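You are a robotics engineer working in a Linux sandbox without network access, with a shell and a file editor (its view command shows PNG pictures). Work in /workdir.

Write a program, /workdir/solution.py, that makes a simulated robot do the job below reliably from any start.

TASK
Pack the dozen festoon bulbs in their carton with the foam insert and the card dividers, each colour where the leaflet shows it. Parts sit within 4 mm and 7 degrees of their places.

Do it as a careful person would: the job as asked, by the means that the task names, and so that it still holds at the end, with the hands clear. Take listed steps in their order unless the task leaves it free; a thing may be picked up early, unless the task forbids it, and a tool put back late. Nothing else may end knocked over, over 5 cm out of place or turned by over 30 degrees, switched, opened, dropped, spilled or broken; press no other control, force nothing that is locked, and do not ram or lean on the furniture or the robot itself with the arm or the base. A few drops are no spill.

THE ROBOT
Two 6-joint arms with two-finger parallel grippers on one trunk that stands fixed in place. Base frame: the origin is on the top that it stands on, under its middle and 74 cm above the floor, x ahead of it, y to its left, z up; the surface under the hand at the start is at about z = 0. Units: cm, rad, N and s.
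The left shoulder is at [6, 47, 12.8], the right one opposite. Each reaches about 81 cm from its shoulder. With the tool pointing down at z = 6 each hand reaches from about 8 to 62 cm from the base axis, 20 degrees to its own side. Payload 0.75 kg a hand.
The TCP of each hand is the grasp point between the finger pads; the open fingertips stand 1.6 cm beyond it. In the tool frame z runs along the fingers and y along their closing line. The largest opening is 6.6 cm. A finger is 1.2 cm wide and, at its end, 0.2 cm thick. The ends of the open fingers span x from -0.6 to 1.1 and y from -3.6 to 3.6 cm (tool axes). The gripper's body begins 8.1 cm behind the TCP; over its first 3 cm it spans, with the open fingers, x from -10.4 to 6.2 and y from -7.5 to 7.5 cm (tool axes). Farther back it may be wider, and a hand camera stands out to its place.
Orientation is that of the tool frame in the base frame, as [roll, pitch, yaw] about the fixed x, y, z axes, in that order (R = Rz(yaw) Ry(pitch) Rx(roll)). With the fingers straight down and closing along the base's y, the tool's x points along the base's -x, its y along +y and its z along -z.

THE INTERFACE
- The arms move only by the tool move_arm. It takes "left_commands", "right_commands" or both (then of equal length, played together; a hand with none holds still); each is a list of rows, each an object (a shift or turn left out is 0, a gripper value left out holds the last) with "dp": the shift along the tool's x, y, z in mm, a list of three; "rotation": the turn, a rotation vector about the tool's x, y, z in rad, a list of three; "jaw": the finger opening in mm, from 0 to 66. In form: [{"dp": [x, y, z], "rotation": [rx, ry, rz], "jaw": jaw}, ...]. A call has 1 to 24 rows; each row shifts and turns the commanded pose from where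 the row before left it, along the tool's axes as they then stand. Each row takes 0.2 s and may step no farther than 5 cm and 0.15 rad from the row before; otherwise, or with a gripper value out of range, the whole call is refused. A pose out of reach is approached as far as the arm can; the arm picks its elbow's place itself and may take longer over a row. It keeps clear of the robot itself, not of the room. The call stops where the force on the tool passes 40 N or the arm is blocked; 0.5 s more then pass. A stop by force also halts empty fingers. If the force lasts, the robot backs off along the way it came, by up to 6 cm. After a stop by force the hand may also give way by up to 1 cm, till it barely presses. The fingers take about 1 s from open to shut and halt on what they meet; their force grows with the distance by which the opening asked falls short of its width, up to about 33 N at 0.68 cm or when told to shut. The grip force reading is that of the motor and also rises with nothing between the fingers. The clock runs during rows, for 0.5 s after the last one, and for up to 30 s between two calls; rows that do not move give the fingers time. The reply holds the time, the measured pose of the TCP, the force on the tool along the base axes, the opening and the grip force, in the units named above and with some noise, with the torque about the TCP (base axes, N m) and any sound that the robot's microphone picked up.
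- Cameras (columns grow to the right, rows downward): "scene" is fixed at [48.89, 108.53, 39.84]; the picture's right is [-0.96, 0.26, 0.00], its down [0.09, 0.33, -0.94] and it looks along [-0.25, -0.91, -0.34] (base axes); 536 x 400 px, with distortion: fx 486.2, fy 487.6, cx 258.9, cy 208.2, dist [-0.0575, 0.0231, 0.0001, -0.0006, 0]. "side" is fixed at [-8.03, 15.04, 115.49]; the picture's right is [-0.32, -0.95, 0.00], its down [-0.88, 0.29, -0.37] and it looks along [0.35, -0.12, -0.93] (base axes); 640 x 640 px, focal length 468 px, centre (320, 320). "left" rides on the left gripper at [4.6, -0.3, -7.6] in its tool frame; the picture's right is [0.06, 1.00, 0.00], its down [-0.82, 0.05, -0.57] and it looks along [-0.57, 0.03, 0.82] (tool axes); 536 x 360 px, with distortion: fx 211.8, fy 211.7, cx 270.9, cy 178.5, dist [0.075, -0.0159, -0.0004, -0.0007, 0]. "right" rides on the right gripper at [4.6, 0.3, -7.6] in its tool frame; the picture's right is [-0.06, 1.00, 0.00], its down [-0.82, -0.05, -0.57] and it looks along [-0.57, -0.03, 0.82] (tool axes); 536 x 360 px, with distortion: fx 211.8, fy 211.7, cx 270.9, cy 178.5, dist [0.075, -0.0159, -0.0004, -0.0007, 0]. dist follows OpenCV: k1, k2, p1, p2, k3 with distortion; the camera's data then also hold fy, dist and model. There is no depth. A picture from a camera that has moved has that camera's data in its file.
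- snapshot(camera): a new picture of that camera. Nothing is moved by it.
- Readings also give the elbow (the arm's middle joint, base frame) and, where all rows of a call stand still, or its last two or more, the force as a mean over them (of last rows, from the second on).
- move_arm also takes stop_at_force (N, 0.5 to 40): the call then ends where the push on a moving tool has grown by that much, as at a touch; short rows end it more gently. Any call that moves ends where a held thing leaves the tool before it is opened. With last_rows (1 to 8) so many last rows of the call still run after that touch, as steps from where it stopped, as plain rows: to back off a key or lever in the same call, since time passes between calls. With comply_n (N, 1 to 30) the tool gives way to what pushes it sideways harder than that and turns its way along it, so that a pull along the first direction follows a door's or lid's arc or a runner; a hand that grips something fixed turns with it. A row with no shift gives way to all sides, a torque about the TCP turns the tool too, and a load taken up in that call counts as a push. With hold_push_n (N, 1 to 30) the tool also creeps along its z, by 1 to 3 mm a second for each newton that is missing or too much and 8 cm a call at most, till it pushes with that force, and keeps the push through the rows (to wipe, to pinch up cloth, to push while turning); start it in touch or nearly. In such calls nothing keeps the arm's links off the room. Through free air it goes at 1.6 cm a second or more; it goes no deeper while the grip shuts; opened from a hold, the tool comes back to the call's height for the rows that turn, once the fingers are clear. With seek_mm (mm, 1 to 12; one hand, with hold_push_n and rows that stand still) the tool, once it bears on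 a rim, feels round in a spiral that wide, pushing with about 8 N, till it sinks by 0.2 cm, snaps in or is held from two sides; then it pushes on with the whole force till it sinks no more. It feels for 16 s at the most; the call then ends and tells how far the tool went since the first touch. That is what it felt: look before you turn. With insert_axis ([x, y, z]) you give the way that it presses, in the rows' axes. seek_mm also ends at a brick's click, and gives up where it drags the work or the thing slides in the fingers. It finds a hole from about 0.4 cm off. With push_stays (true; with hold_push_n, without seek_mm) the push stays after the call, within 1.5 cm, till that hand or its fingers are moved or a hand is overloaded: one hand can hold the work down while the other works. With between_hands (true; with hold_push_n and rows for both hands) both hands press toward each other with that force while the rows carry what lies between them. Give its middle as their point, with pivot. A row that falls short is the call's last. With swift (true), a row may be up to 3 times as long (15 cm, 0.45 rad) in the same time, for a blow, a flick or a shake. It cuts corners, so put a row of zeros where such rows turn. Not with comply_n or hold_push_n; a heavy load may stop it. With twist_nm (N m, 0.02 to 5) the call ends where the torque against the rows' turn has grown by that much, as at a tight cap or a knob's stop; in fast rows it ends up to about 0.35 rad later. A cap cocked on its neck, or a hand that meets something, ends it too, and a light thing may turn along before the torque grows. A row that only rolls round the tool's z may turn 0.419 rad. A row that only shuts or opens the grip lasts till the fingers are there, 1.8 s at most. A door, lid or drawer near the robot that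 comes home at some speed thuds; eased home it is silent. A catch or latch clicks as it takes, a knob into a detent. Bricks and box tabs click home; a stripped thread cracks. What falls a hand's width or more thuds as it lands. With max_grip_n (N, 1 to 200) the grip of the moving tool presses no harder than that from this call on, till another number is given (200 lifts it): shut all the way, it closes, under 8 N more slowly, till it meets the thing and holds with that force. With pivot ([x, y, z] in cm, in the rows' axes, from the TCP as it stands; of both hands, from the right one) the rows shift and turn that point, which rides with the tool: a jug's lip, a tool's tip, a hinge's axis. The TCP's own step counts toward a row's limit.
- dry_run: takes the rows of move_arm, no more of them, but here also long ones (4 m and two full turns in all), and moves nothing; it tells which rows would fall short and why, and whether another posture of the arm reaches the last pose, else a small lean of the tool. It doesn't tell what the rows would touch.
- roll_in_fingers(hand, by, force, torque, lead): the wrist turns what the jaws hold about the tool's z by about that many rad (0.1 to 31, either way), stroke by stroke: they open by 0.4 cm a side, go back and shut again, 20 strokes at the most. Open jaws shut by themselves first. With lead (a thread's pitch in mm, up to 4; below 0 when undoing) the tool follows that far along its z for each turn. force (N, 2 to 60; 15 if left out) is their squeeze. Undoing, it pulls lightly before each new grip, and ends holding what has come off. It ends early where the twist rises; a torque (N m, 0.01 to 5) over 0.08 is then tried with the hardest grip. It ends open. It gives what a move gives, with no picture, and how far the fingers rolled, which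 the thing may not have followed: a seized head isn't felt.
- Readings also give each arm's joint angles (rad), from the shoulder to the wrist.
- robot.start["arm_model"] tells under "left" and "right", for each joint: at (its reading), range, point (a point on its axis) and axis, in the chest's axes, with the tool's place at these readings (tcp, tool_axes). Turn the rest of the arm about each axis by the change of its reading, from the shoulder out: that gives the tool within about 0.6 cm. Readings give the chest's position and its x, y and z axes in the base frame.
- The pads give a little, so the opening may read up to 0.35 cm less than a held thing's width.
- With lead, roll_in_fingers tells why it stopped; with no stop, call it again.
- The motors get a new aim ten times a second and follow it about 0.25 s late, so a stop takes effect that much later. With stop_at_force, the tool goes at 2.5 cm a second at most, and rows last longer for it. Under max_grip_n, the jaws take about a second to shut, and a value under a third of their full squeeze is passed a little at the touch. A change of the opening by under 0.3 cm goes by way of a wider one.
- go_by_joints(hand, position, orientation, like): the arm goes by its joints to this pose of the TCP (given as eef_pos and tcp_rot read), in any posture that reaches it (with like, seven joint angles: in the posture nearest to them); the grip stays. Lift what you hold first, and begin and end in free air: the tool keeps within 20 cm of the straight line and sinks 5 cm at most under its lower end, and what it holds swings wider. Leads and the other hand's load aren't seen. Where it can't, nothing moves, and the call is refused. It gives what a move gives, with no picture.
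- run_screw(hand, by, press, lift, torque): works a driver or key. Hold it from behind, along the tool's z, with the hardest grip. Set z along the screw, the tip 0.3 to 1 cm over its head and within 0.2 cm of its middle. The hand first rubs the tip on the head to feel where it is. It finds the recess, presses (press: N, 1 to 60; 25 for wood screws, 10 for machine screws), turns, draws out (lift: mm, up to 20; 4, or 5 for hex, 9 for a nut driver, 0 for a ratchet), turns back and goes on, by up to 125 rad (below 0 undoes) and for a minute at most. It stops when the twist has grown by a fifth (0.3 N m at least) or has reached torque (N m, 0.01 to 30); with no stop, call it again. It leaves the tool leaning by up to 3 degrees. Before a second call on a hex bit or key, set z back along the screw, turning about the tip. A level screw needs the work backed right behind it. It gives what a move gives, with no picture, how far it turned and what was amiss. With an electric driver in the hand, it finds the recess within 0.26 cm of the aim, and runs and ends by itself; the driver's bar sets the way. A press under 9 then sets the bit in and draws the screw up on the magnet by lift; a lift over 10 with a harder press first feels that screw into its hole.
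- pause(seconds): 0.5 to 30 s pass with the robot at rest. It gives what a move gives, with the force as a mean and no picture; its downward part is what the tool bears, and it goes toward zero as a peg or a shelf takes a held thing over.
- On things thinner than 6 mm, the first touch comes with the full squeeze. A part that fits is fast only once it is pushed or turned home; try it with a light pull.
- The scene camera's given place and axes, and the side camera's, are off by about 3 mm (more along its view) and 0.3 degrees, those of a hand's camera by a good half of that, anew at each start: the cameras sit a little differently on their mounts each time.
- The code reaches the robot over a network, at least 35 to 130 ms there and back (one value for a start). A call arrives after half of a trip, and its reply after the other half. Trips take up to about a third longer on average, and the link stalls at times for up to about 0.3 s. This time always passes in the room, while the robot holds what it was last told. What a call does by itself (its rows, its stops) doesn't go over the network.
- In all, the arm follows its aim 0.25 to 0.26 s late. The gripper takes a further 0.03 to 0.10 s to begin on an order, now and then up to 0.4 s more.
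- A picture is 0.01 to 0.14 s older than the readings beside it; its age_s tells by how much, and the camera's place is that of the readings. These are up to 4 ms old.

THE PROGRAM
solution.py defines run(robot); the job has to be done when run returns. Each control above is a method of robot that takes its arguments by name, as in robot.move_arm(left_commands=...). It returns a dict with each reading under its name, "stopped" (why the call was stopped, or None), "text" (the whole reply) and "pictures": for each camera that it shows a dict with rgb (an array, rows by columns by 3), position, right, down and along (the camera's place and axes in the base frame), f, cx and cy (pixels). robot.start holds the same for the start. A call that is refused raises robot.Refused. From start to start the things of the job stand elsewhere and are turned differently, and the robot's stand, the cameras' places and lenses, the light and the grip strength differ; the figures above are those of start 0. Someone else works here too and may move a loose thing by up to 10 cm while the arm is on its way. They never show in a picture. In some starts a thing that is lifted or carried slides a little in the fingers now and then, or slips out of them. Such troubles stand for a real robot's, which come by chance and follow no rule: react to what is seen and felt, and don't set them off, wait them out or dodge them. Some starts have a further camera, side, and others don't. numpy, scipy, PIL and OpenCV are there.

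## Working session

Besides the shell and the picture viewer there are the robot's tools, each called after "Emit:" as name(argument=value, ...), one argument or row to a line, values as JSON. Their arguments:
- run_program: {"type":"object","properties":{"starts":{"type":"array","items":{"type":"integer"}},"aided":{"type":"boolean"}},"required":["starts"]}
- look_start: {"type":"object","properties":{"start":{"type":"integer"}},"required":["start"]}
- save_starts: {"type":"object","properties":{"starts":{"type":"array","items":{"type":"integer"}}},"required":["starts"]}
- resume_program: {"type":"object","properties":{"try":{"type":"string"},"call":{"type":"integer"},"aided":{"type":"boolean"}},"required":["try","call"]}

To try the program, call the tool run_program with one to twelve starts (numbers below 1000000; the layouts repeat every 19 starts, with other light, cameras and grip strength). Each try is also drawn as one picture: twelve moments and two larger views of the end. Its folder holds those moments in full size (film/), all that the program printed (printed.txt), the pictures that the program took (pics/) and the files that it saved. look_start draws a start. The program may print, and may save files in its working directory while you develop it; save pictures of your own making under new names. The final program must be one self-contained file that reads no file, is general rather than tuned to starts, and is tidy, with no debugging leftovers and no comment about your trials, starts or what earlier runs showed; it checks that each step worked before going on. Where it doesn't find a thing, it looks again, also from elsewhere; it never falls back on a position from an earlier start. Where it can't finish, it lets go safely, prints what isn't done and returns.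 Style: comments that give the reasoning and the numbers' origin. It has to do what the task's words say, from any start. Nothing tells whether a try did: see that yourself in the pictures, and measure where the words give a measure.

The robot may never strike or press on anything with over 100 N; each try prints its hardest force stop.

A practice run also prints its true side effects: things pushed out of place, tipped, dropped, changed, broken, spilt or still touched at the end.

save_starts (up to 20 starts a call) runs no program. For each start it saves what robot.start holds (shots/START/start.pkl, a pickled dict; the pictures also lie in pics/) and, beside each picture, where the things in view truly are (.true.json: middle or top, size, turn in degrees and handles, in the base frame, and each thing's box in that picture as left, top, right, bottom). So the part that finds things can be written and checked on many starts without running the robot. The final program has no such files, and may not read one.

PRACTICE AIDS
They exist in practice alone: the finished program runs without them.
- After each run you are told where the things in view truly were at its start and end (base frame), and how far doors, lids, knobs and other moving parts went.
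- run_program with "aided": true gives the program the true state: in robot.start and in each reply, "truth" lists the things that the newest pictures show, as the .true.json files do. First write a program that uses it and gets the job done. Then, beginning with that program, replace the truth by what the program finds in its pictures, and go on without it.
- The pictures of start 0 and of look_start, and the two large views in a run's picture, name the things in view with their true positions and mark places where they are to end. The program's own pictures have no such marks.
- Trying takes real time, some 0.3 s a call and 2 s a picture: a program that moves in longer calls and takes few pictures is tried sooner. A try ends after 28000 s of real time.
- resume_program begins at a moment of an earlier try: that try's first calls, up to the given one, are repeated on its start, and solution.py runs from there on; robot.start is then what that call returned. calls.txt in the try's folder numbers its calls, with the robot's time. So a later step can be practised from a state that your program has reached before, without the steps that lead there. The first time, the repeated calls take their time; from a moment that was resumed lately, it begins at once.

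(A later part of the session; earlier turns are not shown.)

```bash
cd /workdir; wc -l src/*.py dev/*.py; ls runs
```

```text
    11 src/00_head.py
    51 src/10_geometry.py
   293 src/20_edges.py
    36 src/25_globes.py
   198 src/30_parts.py
   282 src/40_arm.py
   209 src/50_scene.py
    65 src/55_ways.py
   217 src/60_job.py
    21 dev/a.py
    10 dev/b.py
    13 dev/c.py
    54 dev/core0.py
    18 dev/d.py
    16 dev/e.py
     6 dev/f.py
    45 dev/fit0.py
    40 dev/fit1.py
    21 dev/fit2.py
    29 dev/fit3.py
    47 dev/fit4.py
    19 dev/g.py
    69 dev/hook.py
    14 dev/lib0.py
    28 dev/lib1.py
    13 dev/m.py
    36 dev/sim.py
    12 dev/t0.py
    11 dev/t1.py
    15 dev/t2.py
    16 dev/t3.py
    15 dev/t4.py
    16 dev/t5.py
    20 dev/t6.py
    27 dev/t7.py
    23 dev/t8.py
  2016 total
003_start15
004_start0
005_start1
005_start10
006_start1
007_start13
008_start13
009_start0
009_start8
010_start0
010_start8
```

```bash
cd /workdir; cat src/00_head.py src/10_geometry.py src/20_edges.py
```

```text
"""Pack twelve festoon bulbs: foam insert, long dividers, short dividers, then the bulbs."""

import functools
import itertools

import cv2
import numpy as np
from scipy.sparse.csgraph import dijkstra
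from scipy.spatial.distance import cdist
from scipy.spatial.transform import Rotation


# ---------------------------------------------------------------------------
# Geometry. Poses are 4 x 4 matrices; lengths are in cm, angles in rad.
# ---------------------------------------------------------------------------

X, Y, Z = np.eye(3)
inv, norm = np.linalg.inv, np.linalg.norm


def rot(vector):
    return cv2.Rodrigues(np.asarray(vector, float))[0]


def frame(position=(0, 0, 0), axes=np.eye(3)):
    pose = np.eye(4)
    pose[:3, :3], pose[:3, 3] = axes, position
    return pose


def small_move(six):
    """The pose made by a shift and a rotation vector."""
    return frame(six[:3], rot(six[3:]))


def six_of(pose):
    return np.r_[pose[:3, 3], Rotation.from_matrix(pose[:3, :3]).as_rotvec()]


def apply(pose, points):
    return np.asarray(points, float) @ pose[:3, :3].T + pose[:3, 3]


def raised(pose, height):
    return frame(Z * height) @ pose


def unit(vectors):
    return vectors / np.maximum(norm(vectors, axis=-1, keepdims=True), 1e-9)


def wrap(angle):
    return (angle + np.pi) % (2 * np.pi) - np.pi


def angle_between(a, b):
    return float(np.arccos(np.clip(unit(a) @ unit(b), -1, 1)))


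def turn_onto(a, b):
    """The smallest rotation that lays direction a on direction b."""
    return rot(unit(np.cross(a, b)) * angle_between(a, b))


# ---------------------------------------------------------------------------
# Edge models and how they are laid on a picture
# ---------------------------------------------------------------------------

# How an edge looks from its inner side: coloured glass, brown card, brighter than what
# lies beyond it (foam, paper, the tray round its holes), or darker (the fingers).
COLOURS = ("red", "yellow", "green", "blue")
CARD, BRIGHT, DARK = 4, 5, 6


class Shape:
    """Points along a thing's edges, and the boxes and balls with which it hides others."""

    def __init__(self):
        # A row: point, normals of the two faces that meet there, look, length it stands for.
        self.edges = np.zeros((0, 11))
        self.boxes, self.balls = [], []
        self.feet = []  # the points that go in first

    def seen_from(self, eye):
        """A round thing's edges depend on where it is seen from."""
        return self

    def as_cover(self):
        cover = Shape()
        cover.boxes, cover.balls = self.boxes, self.balls
        return cover

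    def add(self, points, face, other, look, length):
        rows = np.zeros((len(points), 11))
        rows[:, :3], rows[:, 3:6], rows[:, 6:9] = points, face, other
        rows[:, 9], rows[:, 10] = look, length / len(points)
        self.edges = np.vstack([self.edges, rows])

    def line(self, a, b, face, other, look):
        a, b = np.array(a, float), np.array(b, float)
        count = int(norm(b - a) / 0.2) + 1
        steps = (np.arange(count)[:, None] + 0.5) / count
        self.add(a + steps * (b - a), face, other, look, norm(b - a))

    def rectangle(self, low, high, z, look, hole=False):
        for axis in (0, 1):
            for side, sign in ((low, -1), (high, 1)):
                a, b = np.array([*low[:2], z], float), np.array([*high[:2], z], float)
                a[axis] = b[axis] = side[axis]
                self.line(a, b, Z, np.eye(3)[axis] * (-sign if hole else sign), look)

    def hole(self, centre, radius):
        turn = np.arange(40) * np.pi / 20
        out = np.c_[np.cos(turn), np.sin(turn), 0 * turn]
        self.add(centre + radius * out, Z, -out, BRIGHT, 2 * np.pi * radius)

    def box(self, low, high):
        # Shrunk a little, so that a box does not hide its own near edges.
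        self.boxes.append((np.array(low) + 0.03, np.array(high) - 0.03))

    def skin(self):
        """Centres and radii of balls that stand for it while it is carried."""
        return np.vstack([np.c_[self.edges[::6, :3], 0 * self.edges[::6, 0]], *(np.r_[ball] for ball in self.balls)])

    def distance(self, points):
        """From each point (in this shape's frame) to the nearest box or ball; below 0 inside."""
        nearest = np.full(len(points), 99.0)
        for low, high in self.boxes:
            out = np.maximum(low - points, points - high)
            nearest = np.minimum(nearest, norm(np.maximum(out, 0), axis=1) + np.minimum(out.max(1), 0))
        if self.balls:
            centres, radii = zip(*self.balls)
            nearest = np.minimum(nearest, (cdist(points, centres) - radii).min(1))
        return nearest

    def hides(self, eye, points):
        """Which of the points (all in this shape's frame) it hides from the eye."""
        rays = points - eye + 1e-9
        hidden = np.zeros(len(points), bool)
        if self.boxes:
            ways = (np.array(self.boxes)[:, :, None] - eye) / rays
            enter, leave = ways.min(1).max(2), ways.max(1).min(2)
            hidden |= ((enter < leave) & (enter < 1) & (leave > 0)).any(0)
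        if self.balls:
            centres, radii = (np.array(part) for part in zip(*self.balls))
            share = np.clip(rays @ (centres - eye).T / (rays * rays).sum(1, keepdims=True), 0, 1)
            hidden |= (norm(eye + share[..., None] * rays[:, None] - centres, axis=2) < radii).any(1)
        return hidden


class View:
    """A picture with its lens."""

    def __init__(self, picture, cast=1):
        self.rgb = cv2.GaussianBlur(np.float32(picture["rgb"] / cast), (0, 0), 0.6)
        self.slopes = [cv2.Sobel(self.rgb, cv2.CV_32F, 1 - k, k) / 8 for k in (0, 1)]
        self.focal = np.array([picture["f"], picture.get("fy", picture["f"])])
        self.centre = np.array([picture["cx"], picture["cy"]]) - 0.5  # to pixel indices
        self.dist = np.array(picture.get("dist", np.zeros(5)), float)
        axes = np.array([picture[k] for k in ("right", "down", "along")], float).T
        self.told = frame(picture["position"], Rotation.from_matrix(axes).as_matrix())
        self.camera = None
        self.free = np.ones(self.rgb.shape[:2], np.uint8)  # 0 where the own fingers are
        height, width = self.free.shape
        corners = self.rays(np.array([[0, 0], [width, 0], [0, height], [width, height]]))
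        self.widest = 1.1 * (1 / corners[:, 2] ** 2 - 1).max()

    def project(self, points):
        """Pixels of points given in the camera's frame."""
        depth = np.maximum(points[..., 2], 0.05)
        x, y = points[..., 0] / depth, points[..., 1] / depth
        k1, k2, p1, p2, k3 = self.dist
        r2 = x * x + y * y
        near = np.minimum(r2, self.widest)  # the polynomial folds back outside the picture
        gain, skew = 1 + near * (k1 + near * (k2 + near * k3)), near / np.maximum(r2, 1e-9)
        u = x * gain + skew * (2 * p1 * x * y + p2 * (r2 + 2 * x * x))
        v = y * gain + skew * (p1 * (r2 + 2 * y * y) + 2 * p2 * x * y)
        return np.stack([u, v], -1) * self.focal + self.centre

    def rays(self, pixels):
        flat = ((np.asarray(pixels, float) - self.centre) / self.focal).reshape(-1, 1, 2)
        flat = cv2.undistortPoints(flat, np.eye(3), self.dist).reshape(-1, 2)
        return unit(np.c_[flat, np.ones(len(flat))])

    def inside(self, pixels, margin=3):
        size = np.array(self.free.shape[::-1])
        return ((pixels > margin) & (pixels < size - 1 - margin)).all(-1)

    def shows(self, pixels):
        return self.inside(pixels) & (sample(self.free, pixels) > 0)


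def sample(image, pixels):
    """The image at these pixels, which may come in an array of any shape."""
    flat = np.clip(pixels, -9, 9999).astype(np.float32).reshape(-1, 2)
    padded = np.zeros((len(flat) // 1024 + 1, 1024, 2), np.float32)  # remap limits the width
    padded.reshape(-1, 2)[:len(flat)] = flat
    values = cv2.remap(image, padded, None, cv2.INTER_LINEAR, borderMode=cv2.BORDER_REPLICATE)
    return values.reshape(-1, *image.shape[2:])[:len(flat)].reshape(*pixels.shape[:-1], *image.shape[2:])


def ramp(value, zero, one):
    return np.clip((value - zero) / (one - zero), 0, 1)


def colour_cast(rgb):
    """A camera's cast, from the brightest of its greys: paper, foam or table."""
    pixels = rgb.reshape(-1, 3).astype(float)
    greys = pixels[(np.ptp(pixels, axis=1) <= 0.25 * pixels.max(1)) & (pixels.max(1) < 250)]
    white = greys[greys.min(1) >= np.percentile(greys.min(1), 92)].mean(0)
    return np.clip(white / white.mean(), 0.88, 1.12)


def cardness(rgb):
    """0 to 1: how much a colour is that of the card, whose red : green : blue is about 1 : 0.75 : 0.45."""
    red = rgb[..., 0] + 4
    green, blue = (rgb[..., 1] + 4) / red, (rgb[..., 2] + 4) / red
    return ramp(blue, 0.8, 0.68) * ramp(blue, 0.15, 0.25) * ramp(green, 0.45, 0.55) * ramp(green, 1.0, 0.92)


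def glassness(rgb):
    """0 to 1 for each of the four COLOURS. Yellow has narrow bounds since the card's hue comes up
    to 39 degrees, and blue needs more saturation than the 0.3 of the walls."""
    hsv = cv2.cvtColor(np.float32(rgb).reshape(-1, 1, 3) + 4, cv2.COLOR_RGB2HSV).reshape(rgb.shape)
    off = abs((hsv[..., :1] - [2, 52, 132, 222] + 180) % 360 - 180)
    return (ramp(off / [18, 11.5, 35, 16], 1, 0.75) * ramp(hsv[..., 1:2] - [0.3, 0.45, 0.25, 0.33], 0, 0.12)
            * ramp(hsv[..., 2:], 12, 20))


def visible_edges(view, shapes, poses, index, spacing):
    """The edge points of one shape that the camera sees, some `spacing` pixels apart.

    Gives the points (shape's frame), their pixels, the outward normals in the picture, their
    look, and whether each lies on an outline. `poses` are in the camera's frame.
    """
    edges, pose = shapes[index].edges, poses[index]
    points = apply(pose, edges[:, :3])
    face, other = edges[:, 3:6] @ pose[:3, :3].T, edges[:, 6:9] @ pose[:3, :3].T
    look = edges[:, 9]
    face_on, other_on = (face * unit(points)).sum(1) < -0.03, (other * unit(points)).sum(1) < -0.03
    pixels = view.project(points)
    along = (view.project(points + 0.01 * np.cross(face, other)) - pixels) / 0.01
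    outward = view.project(points + 0.01 * np.where(face_on[:, None], other, face)) - pixels
    normals = unit(along[:, ::-1] * [1, -1])
    normals *= np.sign((normals * outward).sum(1))[:, None]
    keep = (face_on | (other_on & (look == CARD))) & (points[:, 2] > 1) & view.inside(pixels)
    keep &= view.shows(pixels) | (look == DARK)
    run = np.cumsum(np.where(keep, norm(along, axis=1) * edges[:, 10], 0)) // spacing
    keep = np.flatnonzero(keep & (np.diff(run, prepend=0) > 0))
    for shape, place in zip(shapes, poses):
        back = inv(place)
        keep = keep[~shape.hides(back[:3, 3], apply(back, points[keep]))]
    return edges[keep, :3], pixels[keep], normals[keep], look[keep], (face_on != other_on)[keep]


def edge_candidates(view, pixels, normals, look, outline, reach):
    """Steps in colour across each expected edge: their offsets, and how well each suits its look."""
    offsets = np.arange(-reach - 2, reach + 3)
    line = pixels[:, None] + offsets[:, None] * normals[:, None]
    across = normals[:, None, ::-1] * [1, -1]
    rgb, gx, gy = (sum(sample(image, line + k * across) for k in (-1.5, 0, 1.5)) / 3
                   for image in (view.rgb, *view.slopes))
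    nx, ny = normals[:, 0, None, None], normals[:, 1, None, None]
    slope = gx * nx + gy * ny
    size, askew = norm(slope, axis=2), norm(gx * ny - gy * nx, axis=2)[:, 2:-2]
    before, step, after = size[:, 1:-3], size[:, 2:-2], size[:, 3:-1]
    peak = (step > before) & (step >= after) & view.inside(line[:, 2:-2], 2)
    peak &= view.shows(line[:, 2:-2]) | (look == DARK)[:, None]
    where = offsets[2:-2] + 0.5 * (after - before) / np.maximum(2 * step - before - after, 1e-6) * peak
    inner, outer, falls = rgb[:, :-4], rgb[:, 4:], slope[:, 2:-2].sum(2) < 0
    contrast = step / (rgb[:, 2:-2].mean(2) + 25)
    card_in, card_out = cardness(inner), cardness(outer)
    # Card against card shows mainly by its cut edge, which mostly catches more light than the sides.
    on_card = card_in * np.maximum(outline[:, None] * (1 - card_out), card_out * np.where(falls, 0.7, 0.4))
    on_glass = ((glassness(inner) - glassness(outer)).clip(0) * (look[:, None, None] == range(4))).sum(2)
    on_grey = (1 - 0.7 * card_in) * (falls == (look == BRIGHT)[:, None])
    suits = np.where((look == CARD)[:, None], on_card * ramp(contrast, 0.012, 0.05),
                     np.where((look < CARD)[:, None], on_glass, on_grey) * ramp(contrast, 0.02, 0.12))
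    suits = suits * peak * ramp(askew / (step + 1e-6), 0.7, 0.3)
    best = np.argsort(-suits, axis=1)[:, :2 + reach // 8]
    return np.take_along_axis(where, best, 1), np.take_along_axis(suits, best, 1)


def settle(slopes, where, suits, starts, widths):
    """Expectation-maximisation of edge offsets = slopes @ z, with z ~ N(0, 1) beforehand.

    Many starts are followed at once while the width within which a step counts as the edge
    shrinks; the worse half is dropped at each width. Gives the best z, its information matrix
    and how well each edge point was met.
    """
    z, size = starts, slopes.shape[1]
    outer = (slopes[:, :, None] * slopes[:, None, :]).reshape(len(slopes), -1)
    for width in widths:
        for _ in range(3):
            miss = where - (z @ slopes.T)[:, :, None]
            weight = suits * np.exp(-0.5 * (miss / width) ** 2)
            met = weight.max(2)
            weight /= weight.sum(2, keepdims=True) + 0.15  # 0.15: the edge may be hidden
            # Neighbouring points err alike, so each counts for a half.
            weight *= 0.5 / width ** 2
            info = (weight.sum(2) @ outer).reshape(-1, size, size) + np.eye(size)
            z = np.linalg.solve(info, ((weight * where).sum(2) @ slopes)[..., None])[..., 0]
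        order = np.argsort((z * z).sum(1) - np.log(met + 0.15).sum(1))
        z = z[order[:max(len(z) // 2, 1)]]
    return z[0], info[order[0]], met[order[0]]


def align(sights, poses_at, mean, cov):
    """Correct a Gaussian estimate so that shapes' edges lie on those of some pictures.

    A sight is a view with its list of shapes; poses_at(state) gives, sight by sight, each shape's
    pose in the camera's frame. Returns the new mean and covariance and, for each sight and shape,
    how many of its edge points were met and how many were in view.
    """
    poses = poses_at(mean)
    tally = np.zeros((*poses.shape[:2], 2))
    used = [(v, k) for v, (view, shapes) in enumerate(sights) for k, shape in enumerate(shapes)
            if len(shape.edges) and len(visible_edges(view, shapes, poses[v], k, 5)[0])]
    if not used:
        return mean, cov, tally
    # Only the few directions of the state that move these shapes are searched.
    spread, axes = np.linalg.eigh(cov)
    root = axes[:, spread > 1e-12] * np.sqrt(spread[spread > 1e-12])
    moves = inv(poses) @ np.array([poses_at(mean + 1e-3 * column) for column in root.T])
    effect = np.concatenate([moves[:, v, k, (0, 1, 2, 2, 0, 1), (3, 3, 3, 1, 2, 0)].T for v, k in used]) * 1e3
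    _, sizes, ways = np.linalg.svd(effect, full_matrices=False)
    basis = root @ ways[sizes > 1e-4].T
    z, info = np.zeros(basis.shape[1]), np.eye(basis.shape[1])
    for stage in range(3):
        state = mean + basis @ z
        poses = poses_at(state)
        nudged = np.array([poses_at(state + 1e-3 * column) for column in basis.T])
        edges = [visible_edges(*sights[v], poses[v], k, 5 if stage else 8) for v, k in used]
        slopes = []
        for (v, k), (points, pixels, normals, *_) in zip(used, edges):
            moved = sights[v][0].project(points @ nudged[:, v, k, :3, :3].transpose(0, 2, 1) + nudged[:, v, k, None, :3, 3])
            slopes.append(((moved - pixels) * normals).sum(2).T * 1e3)
        owner = np.concatenate([[n] * len(part) for n, part in enumerate(slopes)])
        if len(owner) < 8:
            return mean, cov, tally
        if stage == 0:
            doubt = max(np.percentile(norm(part, axis=1), 80) for part in slopes if len(part))  # in pixels
            reach = int(np.clip(3 * doubt + 3, 6, 48))
            starts = np.random.default_rng(0).normal(size=(int(np.clip(25 * doubt, 32, 300)), len(z)))
            starts[0] = 0
            widths = np.geomspace(np.clip(doubt / 2, 1.5, 6), 1.2, 5)
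        else:
            reach, starts, widths = 6, z[None], (2, 1.3, 0.9) if stage == 1 else (0.9, 0.7)
        found = [edge_candidates(sights[v][0], *part[1:], reach) for (v, _), part in zip(used, edges) if len(part[0])]
        where, suits = (np.concatenate(part) for part in zip(*found))
        slopes = np.concatenate(slopes)
        z, info, met = settle(slopes, where + (slopes @ z)[:, None], suits, starts, widths)
    for n, place in enumerate(used):
        tally[place] = (met[owner == n] > 0.12).sum(), (owner == n).sum()
    return mean + basis @ z, cov - basis @ (np.eye(len(z)) - inv(info)) @ basis.T, tally
```

```bash
cd /workdir; cat src/25_globes.py src/30_parts.py
```

```text
def find_globes(view):
    """Round patches of the bulbs' colours: the colour, the ray to the middle and the angle to the rim."""
    glass, rng, found = glassness(view.rgb), np.random.default_rng(0), []
    turn = np.arange(60) * 2.4  # a sunflower's seeds sample a disc evenly
    disc = np.sqrt(np.arange(60) / 70)[:, None] * np.c_[np.cos(turn), np.sin(turn)]
    for colour in range(len(COLOURS)):
        # Blur carries a hue out over a dark ground: the rim is where the colour has half its strength.
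        strength = np.ptp(view.rgb, axis=2) * (glass[..., colour] > 0.5)
        mask = np.uint8(strength > 0.45 * cv2.dilate(strength, np.ones((5, 5))))
        mask = cv2.morphologyEx(mask, cv2.MORPH_OPEN, np.ones((3, 3), np.uint8))
        outlines = cv2.findContours(mask, cv2.RETR_EXTERNAL, cv2.CHAIN_APPROX_NONE)[0]
        cv2.drawContours(mask, outlines, -1, 1, cv2.FILLED)  # over the white glints
        for outline in outlines:
            rays = view.rays(outline[:, 0])[view.shows(outline[:, 0])]
            while len(rays) > 25:
                # The rays that graze a ball form a cone, which any three of them define.
                a, b, c = rays[rng.integers(len(rays), size=(3, 400))]
                axes = unit(np.cross(b - a, c - a))
                axes *= np.sign((axes * a).sum(1))[:, None]
                angles = np.arccos((axes * a).sum(1).clip(0.7, 0.9995))
                off = np.arccos((axes @ rays.T).clip(-1, 1)) - angles[:, None]
                on_rim = abs(off) < 0.003 + 0.006 * angles[:, None]
                first = unit(np.cross(axes, a))
                across = np.stack([first, np.cross(axes, first)], 1)
                inside = view.project(axes[:, None] + np.tan(angles)[:, None, None] * (disc @ across))
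                filled = sample(mask, inside).mean(1)
                best = np.argmax(on_rim.sum(1) * filled * (filled > 0.55))
                around = across[best] @ rays[on_rim[best]].T
                if filled[best] <= 0.55 or len(set(np.arctan2(*around) // (np.pi / 12))) < 11:  # of 24 sectors
                    break
                axis = np.linalg.lstsq(rays[on_rim[best]], np.ones(on_rim[best].sum()), rcond=None)[0]
                found.append((colour, unit(axis), np.arccos(min(1 / norm(axis), 0.9999)) + 0.0015))  # to the pixels' rim
                rays = rays[off[best] > 0.012]
    return found


# ---------------------------------------------------------------------------
# The parts, measured from calibrated pictures
# ---------------------------------------------------------------------------

PITCH = 6.1  # from cell to cell
FOAM = np.array([12.1, 9.05, 2.5])  # half length, half width, height
HOLE_RADIUS, GROOVE_DEPTH = 1.43, 1.0
LONG, SHORT = np.array([12.1, 0.15, 5.4]), np.array([9.05, 0.15, 4.4])  # as FOAM
GLOBE, STEM = 2.25, 5.55  # the globe's radius, and the way from its centre to the cap's tip
LYING = np.radians(79)  # the tilt of a bulb that rests on its globe and its cap

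# The bench's frame: origin on the table under the carton's middle, x away from the robot.
CARTON_OUT, CARTON_IN = np.array([9.58, 12.63, 0]), np.array([9.24, 12.29, 0])
FLOOR, RIM = 0.4, 8.6
RACK_Y, RACK_FLOOR = 18.0 + 3.6 * np.arange(5), 0.8
TRAY_HOLES = [np.array([x, y, 0.4]) for x in (-8.7, -1.9, 4.9, 11.7) for y in (-22.8, -30.0, -37.2)]
TRAY_TOP = 2.85
WALL_AHEAD, WALL_RIGHT = 38.5, -61.5
LEAFLET = np.array([29.7, 21.0, 0])  # height and half width of an A3 sheet; it leans back by 30 degrees
CHART, CHART_PITCH = np.array([4.45, -13.4, 0]), 2.17  # the dots of its panel "from above"

# The hand, in the tool's frame.
PAD_X, TIP_Z = 0.27, 1.6  # the middle of a finger's end


def carton_shape():
    shape = Shape()
    shape.rectangle(-CARTON_OUT, CARTON_OUT, RIM, CARD)
    shape.rectangle(-CARTON_IN, CARTON_IN, RIM, CARD, hole=True)
    for a, b in itertools.product((-1, 1), repeat=2):
        corner = CARTON_OUT * [a, b, 0]
        shape.line(corner + 2.5 * Z, corner + RIM * Z, a * X, b * Y, CARD)  # a nest hides its foot
    for wall in (X, Y):
        inner = CARTON_IN * wall - CARTON_OUT * (1 - wall)
        shape.box(inner, CARTON_OUT + RIM * Z)
        shape.box(-CARTON_OUT, RIM * Z - inner)
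    return shape


def tray_shape():
    shape = Shape()
    for hole in TRAY_HOLES:
        shape.hole(np.r_[hole[:2], TRAY_TOP], 1.37)
    shape.box([-12.1, -40.8, 0], [15.1, -19.2, TRAY_TOP])
    return shape


def furniture_shape():
    """Table, walls and the dividers' rack."""
    shape = Shape()
    shape.box([-50, -100, -9], [99, 150, 0])
    shape.box([WALL_AHEAD, -100, 0], [99, 150, 200])
    shape.box([-50, -100, 0], [99, WALL_RIGHT, 55])
    shape.box([-7.5, 16.5, 0], [7.5, 34, 2.6])
    return shape


def robot_base_shape(shoulders):
    """The arms' feet, and the mast that leans back from the base frame's origin."""
    shape = Shape()
    for shoulder in shoulders:
        foot = shoulder * [1, 1, 0]
        shape.box(foot - [10.2, 10.2, 0], foot + [10.2, 10.2, 0.4])
        shape.box(foot - [19, 5, 0], foot + [0, 5, 7])
        shape.balls += [(foot + 3 * Z, 7.0), (foot + 7 * Z, 7.0), (shoulder, 5.5)]
    shape.balls += [(3 * Z, 5.8), (8 * Z, 4.5)] + [(np.array([-0.25, 0, 1]) * z, 3.5) for z in range(12, 60, 4)]
    return shape


def leaflet_shape():
    """Origin: the middle of its lower edge; x up the page, z out of it."""
    shape = Shape()
    shape.rectangle(-LEAFLET * Y, LEAFLET, 0, BRIGHT)
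    for back in (3, 8, 13):  # the wedge that it lies on
        shape.box(-LEAFLET * Y - back * Z, LEAFLET - 1.7 * (back - 3) * X)
    return shape


def foam_shape():
    shape = Shape()
    shape.rectangle(-FOAM, FOAM, FOAM[2], BRIGHT)
    for a, b in itertools.product((-1.5, -0.5, 0.5, 1.5), (-1, 0, 1)):
        shape.hole(np.array([a * PITCH, b * PITCH, FOAM[2]]), HOLE_RADIUS)
    shape.box(FOAM * [-1, -1, 0], FOAM)
    shape.feet = FOAM * list(itertools.product((-1, 1), (-1, 1), [0]))
    return shape


def card_shape(size):
    """Origin: the middle of the lower edge. Long cards have slots above, short ones below."""
    shape = Shape()
    slots = np.array([-1, 0, 1] if size is LONG else [-0.5, 0.5]) * PITCH
    for a, b in itertools.product((-1, 1), repeat=2):
        shape.line(size * [a, b, 0], size * [a, b, 1], a * X, b * Y, CARD)
    for b in (-1, 1):
        shape.line(size * [-1, b, 1], size * [1, b, 1], Z, b * Y, CARD)
        shape.line(size * [-1, b, 0], size * [1, b, 0], b * Y, -Z, CARD)
    x, z = shape.edges[:, 0], shape.edges[:, 2]
    mouth = (abs(x[:, None] - slots).min(1) < 0.8) & np.isclose(z, size[2] if size is LONG else 0)
    shape.edges = shape.edges[~mouth]
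    shape.box(size * [-1, -1, 0], size)
    shape.feet = size * [X, -X]
    return shape


class BulbShape(Shape):
    """Origin: the globe's centre, with the cap towards -z."""

    # Radii of the neck at these distances from the globe's centre.
    NECK = np.array([[1.2, 1.6, 2.0, 2.5, 3.1], [1.9, 1.66, 1.47, 1.37, 1.33]])

    def __init__(self, colour):
        super().__init__()
        self.colour, self.feet = colour, [-STEM * Z]
        self.balls = [(0 * Z, GLOBE - 0.03), (-2.6 * Z, 1.28), (-4.2 * Z, 1.28)]

    def seen_from(self, eye):
        shape = self.as_cover()
        turn = np.arange(120) * np.pi / 60
        share = min(GLOBE / norm(eye), 0.9)
        ring = np.c_[np.cos(turn), np.sin(turn), 0 * turn] @ turn_onto(Z, eye).T
        normals = ring * np.sqrt(1 - share ** 2) + unit(eye) * share
        rays = unit(GLOBE * normals - eye)
        # Where the neck lies behind the globe's rim there is no edge to see.
        clear = np.min([norm(np.cross(-way * Z - eye, rays), axis=1) - radius
                        for way, radius in self.NECK.T[2:]], axis=0) > 0.15
        normals = normals[clear]
        points = GLOBE * normals
        way = np.linspace(1.5, 2.9, 12)
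        radius = np.interp(way, *self.NECK)
        slope = -np.gradient(radius, way)
        cosine = (radius + slope * (eye[2] + way)) / max(norm(eye[:2]), 1e-6)
        seen = abs(cosine) < 0.9
        for side in (-1, 1):
            turn = np.arctan2(eye[1], eye[0]) + side * np.arccos(cosine[seen])
            out = np.c_[np.cos(turn), np.sin(turn)]
            points = np.vstack([points, np.c_[out * radius[seen, None], -way[seen]]])
            normals = np.vstack([normals, unit(np.c_[out, -slope[seen]])])
        shape.add(points, unit(eye - points), normals, self.colour, 0.12 * len(points))
        return shape


class FingerShape(Shape):
    """An arm's fingers as its own camera sees them."""

    def __init__(self, arm):
        super().__init__()
        self.arm = arm

    def corners(self, side):
        """The root of the pad's far edge, three corners of the end, and the ridge on the back."""
        corners = [[-1.70, 0.415, -2.5], [-0.23, 0.01, TIP_Z], [0.76, 0.01, TIP_Z],
                   [0.76, 0.21, TIP_Z], [1.405, 1.53, -1.5]]
        return (corners + Y * self.arm.opening / 2) * [1, side, 1]

    def seen_from(self, eye):
        shape = Shape()
        for side in (-1, 1):
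            root, far, near, back, ridge = self.corners(side)
            for a, b, outward in ((far, root, -side * Y), (far, near, -side * Y), (back, ridge, Z)):
                other = unit(np.cross(b - a, eye - a))
                face = unit(np.cross(other, b - a))
                shape.line(a + 0.06 * (b - a), b - 0.06 * (b - a), face, other * np.sign(other @ outward), DARK)
        return shape

    def as_cover(self):
        """To other cameras it is the whole arm that hides things."""
        cover, balls = Shape(), self.arm.balls(self.arm.joints)
        balls = balls[balls[:, 3] > 0]
        cover.balls = list(zip(apply(inv(self.arm.pose()), balls[:, :3]), balls[:, 3]))
        return cover

    def blot_out(self, view, pose):
        """Mark where the fingers, and the rail behind them, cover the picture."""
        for side in (-1, 1):
            root, far, near, back, ridge = view.project(apply(pose, self.corners(side)))
            outline = [far + 9 * (root - far), far, near, back, ridge, ridge + [side * 600, 0], ridge + [side * 600, 900]]
            cv2.fillPoly(view.free, [np.int32(outline)], 0)
        view.free = cv2.erode(view.free, np.ones((11, 11), np.uint8))


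@functools.lru_cache(None)
def hand_balls(opening):
    """Centres and radii of balls that fill the hand. The finger ends, which have to go between
    the dividers, are traced along their four ridges by balls without size."""
    balls = [[-8.7, 0, -11.6, 3.1], [-5, 0, -12, 2], [5.2, 0, -8.6, 1.3]]  # both camera housings
    balls += [[0, 0, z, 3.7] for z in (-13, -16.5, -20)]
    for side in (-1, 1):
        half = opening / 2
        balls += [[0, side * y, -9.3, 2.6] for y in (1.8, 5.3)]  # the rail
        balls += [[x, side * (half + 1.4), z, 1.4] for x, z in ((-1.3, -3.8), (1.8, -3.8), (-0.7, -6.2), (1.1, -6.2))]
        balls += [[PAD_X, side * (half + 0.9), -1.7, 0.7]]
        for back, way in itertools.product(np.arange(0, 4.3, 0.25), (-1, 1)):
            balls.append([PAD_X + way * (0.5 + 0.38 * back), side * (half + 0.1 * back), TIP_Z - back, 0])
            balls.append([PAD_X + way * (0.5 + 0.25 * back), side * (half + 0.21 + 0.43 * back), TIP_Z - back, 0])
    return np.array(balls)
```

```bash
cd /workdir; cat src/40_arm.py
```

```text
# ---------------------------------------------------------------------------
# What is believed about where everything is
# ---------------------------------------------------------------------------


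class Trouble(Exception):
    """A step did not work."""


class Belief:
    """One Gaussian over the errors of all things, cameras and arms, so that every picture
    also calibrates the arm that took it."""

    def __init__(self):
        self.mean, self.cov = np.zeros(0), np.zeros((0, 0))

    def add(self, sigmas):
        slot = slice(len(self.mean), len(self.mean) + len(sigmas))
        self.mean, self.cov = np.pad(self.mean, (0, len(sigmas))), np.pad(self.cov, (0, len(sigmas)))
        self.forget(slot, sigmas)
        return slot

    def forget(self, slot, sigmas, keep=0.0):
        """Let these errors fade towards new ones of the given size."""
        self.mean[slot] *= keep
        self.cov[slot] *= keep
        self.cov[:, slot] *= keep
        self.cov[slot, slot] += np.diag(np.square(sigmas)) * (1 - keep ** 2)

    def doubt(self, slot, sigmas):
        self.cov[slot, slot] += np.diag(np.square(sigmas))

    def learn(self, miss_at, sigma):
        """Take in that miss_at(state) is zero, give or take sigma."""
        miss = miss_at(self.mean)
        slopes = np.array([miss_at(self.mean + step) - miss for step in 1e-5 * np.eye(len(self.mean))]).T / 1e-5
        gain = self.cov @ slopes.T @ inv(slopes @ self.cov @ slopes.T + np.eye(len(miss)) * sigma ** 2)
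        self.mean, self.cov = self.mean - gain @ miss, self.cov - gain @ slopes @ self.cov


class Thing:
    """Something whose pose hangs on that of a parent (a thing, an arm, or None for the room)."""

    def __init__(self, belief, name, shape=None, parent=None, base=np.eye(4), sigmas=(0,) * 6):
        self.belief, self.name, self.shape, self.parent, self.base = belief, name, shape, parent, base
        self.slot, self.known = belief.add(sigmas), (None, None)

    def pose(self, state=None):
        state = self.belief.mean if state is None else state
        key = state[self.slot].tobytes()
        if key != self.known[0]:
            self.known = key, small_move(state[self.slot])
        own = self.base @ self.known[1]
        return own if self.parent is None else self.parent.pose(state) @ own

    def put(self, parent, pose, sigmas):
        """From now on it is at this pose, as surely as sigmas say, and goes with the parent."""
        self.parent, self.base = parent, pose if parent is None else inv(parent.pose()) @ pose
        self.belief.forget(self.slot, sigmas)


# ---------------------------------------------------------------------------
# An arm
# ---------------------------------------------------------------------------


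STILL = {"dp": [0, 0, 0]}


def tool_axes(heading, lean=0.0):
    """Fingers down and leant towards the heading, which is also where the hand's camera looks."""
    return rot(Z * heading) @ rot(Y * (np.pi - lean))


class Arm:
    # How far each joint stays behind its aim for friction, from moves in both directions.
    FRICTION = np.array([0.0015, 0.007, 0.007, 0.002, 0.003, 0.003])
    # How closely a joint that is moved comes to where it should.
    SCATTER = np.array([0.0012, 0.003, 0.003, 0.002, 0.0025, 0.003])
    # What the calibration leaves unexplained; it changes over about a radian of joint travel.
    REST = np.array([0.06, 0.06, 0.06, 0.0025, 0.0025, 0.0025])

    def __init__(self, robot, name, belief):
        self.robot, self.name, self.belief = robot, name, belief
        model = robot.start["arm_model"][name]
        points = np.array(model["point"]) + robot.start["chest position"]
        self.shoulder = points[1]
        self.upper, self.fore = norm(points[3] - points[1]), norm(points[5] - points[3])
        self.hand = norm(np.array(model["tcp"]) - model["point"][5])
        self.crook = np.arctan2(6, 30)  # the upper arm is 30 cm long, with the elbow 6 cm to its side
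        self.limits = np.delete(model["range"], 2, axis=0)
        # Errors of the readings: the foot's pose, the joints' zeros, their sag under gravity, the rest.
        self.slot = belief.add(np.r_[[1.0] * 3, [0.01] * 3, 0.015, 0.025, 0.025, [0.04] * 3, [0.008] * 4])
        self.rest = belief.add(self.REST)
        self.known = (None, None)
        self.held = self.other = None
        self.read(robot.start)
        self.restart()
        self.home = self.inverse(frame(self.shoulder * [1, 0.85, 0] + [30, 0, 23], tool_axes(0)))
        self.mount = inv(self.forward(self.joints)[0]) @ View(robot.start["pictures"][name]).told
        self.camera = Thing(belief, name, None, self, self.mount, [0.13, 0.13, 0.22] + [0.003] * 3)
        self.fingers = Thing(belief, "fingers", FingerShape(self), self)
        # The fingertips lie only some millimetres from where they are read, however the joints err.
        for azimuth, reach in ((0, 30), (0.5, 45), (1, 30)):
            heading = -np.sign(self.shoulder[1]) * azimuth
            read = frame(self.shoulder + rot(Z * heading) @ X * reach, tool_axes(heading))
            joints = self.inverse(read)
            belief.learn(lambda state: self.pose(state, joints)[:3, 3] - read[:3, 3], 0.9)

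    # Kinematics. The six joints count in the same sense for both arms.

    def forward(self, joints):
        """The tool's pose as it is read, with the elbow, the wrist and the wrist's first two axes."""
        swing = rot(Z * joints[0])
        elbow = self.shoulder + swing @ rot(Y * (joints[1] + self.crook)) @ Z * self.upper
        fore = swing @ rot(Y * (joints[1] + joints[2])) @ rot(Z * joints[3])
        wrist = elbow + fore[:, 2] * self.fore
        axes = fore @ rot(Y * joints[4]) @ rot(Z * joints[5])
        return frame(wrist + axes[:, 2] * self.hand, axes), elbow, wrist, fore

    def inverse(self, read):
        """The joints for a pose as it is read; out of reach they are those of the stretched arm."""
        wrist = read[:3, 3] - read[:3, 2] * self.hand - self.shoulder
        span = np.clip(norm(wrist), 1, self.upper + self.fore - 1e-6)
        azimuth = np.arctan2(wrist[1], wrist[0])
        slope = angle_between(wrist, Z) - np.arccos((self.upper ** 2 + span ** 2 - self.fore ** 2) / (2 * self.upper * span))
        bend = np.arccos((span ** 2 - self.upper ** 2 - self.fore ** 2) / (2 * self.upper * self.fore))
        rest = (rot(Z * azimuth) @ rot(Y * (slope + bend))).T @ read[:3, :3]
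        return np.array([azimuth, slope - self.crook, bend + self.crook, np.arctan2(rest[1, 2], rest[0, 2]),
                         np.arccos(np.clip(rest[2, 2], -1, 1)), np.arctan2(rest[2, 1], -rest[2, 0])])

    def pose(self, state=None, joints=None):
        """Where the tool truly is."""
        state = self.belief.mean if state is None else state
        joints = self.joints if joints is None else joints
        errors, rest = state[self.slot], state[self.rest]
        key = errors.tobytes() + rest.tobytes() + joints.tobytes()
        if key != self.known[0]:
            read, elbow, wrist, fore = self.forward(joints)
            outward, pull = rot(Z * joints[0])[:, 0], np.array([-read[1, 2], read[0, 2], 0])
            load = [(wrist - self.shoulder) @ outward / 40, (wrist - elbow) @ outward / 30,
                    pull @ fore[:, 2], pull @ fore[:, 1]]
            bent = joints + errors[6:12]
            bent[1:5] += errors[12:] * load
            self.known = key, small_move(errors[:6]) @ self.forward(bent)[0] @ small_move(rest)
        return self.known[1]

    def solve(self, pose):
        """The joints that truly bring the tool to this pose."""
        joints = self.inverse(pose)
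        for _ in range(3):
            joints = self.inverse(pose @ inv(self.pose(None, joints)) @ self.forward(joints)[0])
        return joints

    def allows(self, joints, bend=0.36):
        """Inside the limits, and far enough from a straight elbow or wrist to be steered finely."""
        inside = (joints > self.limits[:, 0] + 0.06) & (joints < self.limits[:, 1] - 0.06)
        return bool(inside.all() and joints[2] - self.crook > bend and joints[4] > 0.25 and abs(joints[3]) < 1.5)

    def balls(self, joints, opening=None):
        """Centres and radii of balls that fill the upper arm (the first five), forearm and hand."""
        _, elbow, wrist, _ = self.forward(joints)
        along = rot(Z * joints[0]) @ rot(Y * joints[1]) @ Z
        links = [self.shoulder + along * way for way in (14, 18, 22, 26, 30)] + list(np.linspace(elbow, wrist, 8))
        hand = hand_balls(round(self.opening if opening is None else opening, 1))
        return np.r_[np.c_[links, np.full(len(links), 2.8)], np.c_[apply(self.pose(None, joints), hand[:, :3]), hand[:, 3]]]

    # Moving

    def read(self, reply):
        axes = Rotation.from_euler("xyz", reply[self.name + "_tcp_rot"]).as_matrix()
        self.joints = self.inverse(frame(reply[self.name + "_eef_pos"], axes))
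        self.opening = reply[self.name + "_gripper_width"]
        self.force = np.array(reply[self.name + "_ft_force"])

    def restart(self):
        """At the start and after a stop, the commanded pose is the measured one."""
        self.aim, self.bias = self.joints.copy(), np.zeros((2, 6))

    def send(self, rows, **options):
        for first in range(0, len(rows), 24):
            before = self.joints
            reply = self.robot.move_arm(**{self.name + "_commands": rows[first:first + 24]}, **options)
            self.read(reply)
            self.other.read(reply)
            self.belief.forget(self.rest, self.REST, np.exp(-norm(self.joints - before)))
            if reply["stopped"]:
                self.restart()
                raise Trouble(f"the {self.name} arm was stopped: {reply['stopped']}")

    def lag(self, joints, way):
        """How far the joints stay behind their aims as they turn one way (1) or the other (-1).
        A joint that is to stand (0) is aimed halfway, where friction holds it best."""
        lags = self.bias + [-self.FRICTION, self.FRICTION]
        stretch = max(norm((self.forward(joints)[2] - self.shoulder)[:2]) - 20, 0)
        lags[:, 1] += -0.00085 * stretch, 0.01 - 0.00022 * stretch  # the shoulder's grow with its load
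        return lags.mean(0) + way * (lags[1] - lags[0]) / 2

    def follow(self, path, free=True):
        """Go through these joint positions, each aimed beyond by what friction holds back.

        In free air, what is missed at the end is remembered and added to later aims.
        """
        rows, before, way = [], self.joints, np.zeros(6)
        for joints in path:
            turning = abs(joints - before) > 0.4 * self.SCATTER
            way = np.where(turning, np.sign(joints - before), way)
            before = np.where(turning, joints, before)
            aim = joints + self.lag(joints, way)
            step = six_of(inv(self.forward(self.aim)[0]) @ self.forward(aim)[0])
            count = int(max(norm(step[:3]) / 4.8, norm(step[3:]) / 0.145)) + 1  # a row's limits
            poses = [small_move(step * share) for share in np.linspace(0, 1, count + 1)]
            for part in (six_of(inv(a) @ b) for a, b in zip(poses, poses[1:])):
                rows.append({"dp": (10 * part[:3]).tolist(), "rotation": part[3:].tolist()})
            self.aim = aim
        self.send(rows + [STILL] * (len(rows) > 2))
        if free:
            # What holds for one way holds for the other too, except at the shoulder and the elbow.
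            carries = np.where(way == [[-1], [1]], 1, [1, 0, 0.3, 1, 1, 1])
            self.bias = np.clip(self.bias + 0.6 * carries * (path[-1] - self.joints), -0.03, 0.03)

    def paced(self, joints_at, pace):
        """Samples of a way, joints_at(0 to 1), that start and end gently and step at most `pace` cm
        and 0.1 rad, which leaves room for the friction's share under a row's limit."""
        count = 1
        while True:
            share = np.arange(count + 1) / count
            path = [joints_at(t) for t in share - 0.1 * np.sin(2 * np.pi * share)]
            poses = [self.forward(joints)[0] for joints in path]
            steps = np.array([six_of(inv(a) @ b) for a, b in zip(poses, poses[1:])])
            over = max(norm(steps[:, :3], axis=1).max() / pace, norm(steps[:, 3:], axis=1).max() / 0.1)
            if over <= 1:
                return path[1:]
            count = int(count * over) + 1

    def swing(self, joints):
        """Go there by the joints."""
        start = self.joints
        self.follow(self.paced(lambda t: start + t * (joints - start), 2.5 if self.held else 3.3))

    def slide(self, pose, pace=1.5, free=True):
        """Go there in a straight line."""
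        start = self.pose()
        change = six_of(inv(start) @ pose)
        if not self.allows(self.solve(pose), 0.15):
            raise Trouble(f"the {self.name} arm does not reach far enough")
        self.follow(self.paced(lambda t: self.solve(start @ small_move(t * change)), pace), free)

    def miss(self, pose, points):
        """How far these points of the tool's frame are from where they would be at the pose."""
        return apply(pose, points) - apply(self.pose(), points)

    def nudge(self, pose, points):
        """Make up a small miss of these points with those joints that do more good than harm."""
        def misses(joints):
            now = self.pose(None, joints)
            shifts = (apply(pose, points) - apply(now, points)) * [1, 1, 0.4] / np.sqrt(len(points))
            return np.r_[shifts.ravel(), 4 * six_of(inv(now) @ pose)[3:]]

        miss = misses(self.joints)
        slopes = np.array([miss - misses(self.joints + step) for step in 1e-4 * np.eye(6)]).T / 1e-4
        plans = []
        for used in list(itertools.product((0, 1), repeat=6))[1:]:
            change = np.linalg.lstsq(slopes * used, miss, rcond=None)[0]
            plans.append((norm(miss - slopes @ change) ** 2 + norm(slopes * used * self.SCATTER) ** 2, change))
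        self.follow([self.joints + min(plans, key=lambda plan: plan[0])[1]])

    def steer(self, pose, points, tolerance, tries=10):
        """Go there, and correct until the points are within the tolerance (2.5 times that in height)."""
        for _ in range(tries):
            miss = self.miss(pose, points)
            if norm(miss * [1, 1, 0.4], axis=1).max() < tolerance:
                break
            if norm(miss, axis=1).max() > 1.2 or norm(six_of(inv(pose) @ self.pose())[3:]) > 0.05:
                self.slide(pose)
            else:
                self.nudge(pose, points)

    def jaws(self, opening, force=200):
        self.send([{"jaw": 10 * opening}, STILL, STILL], max_grip_n=force)
```

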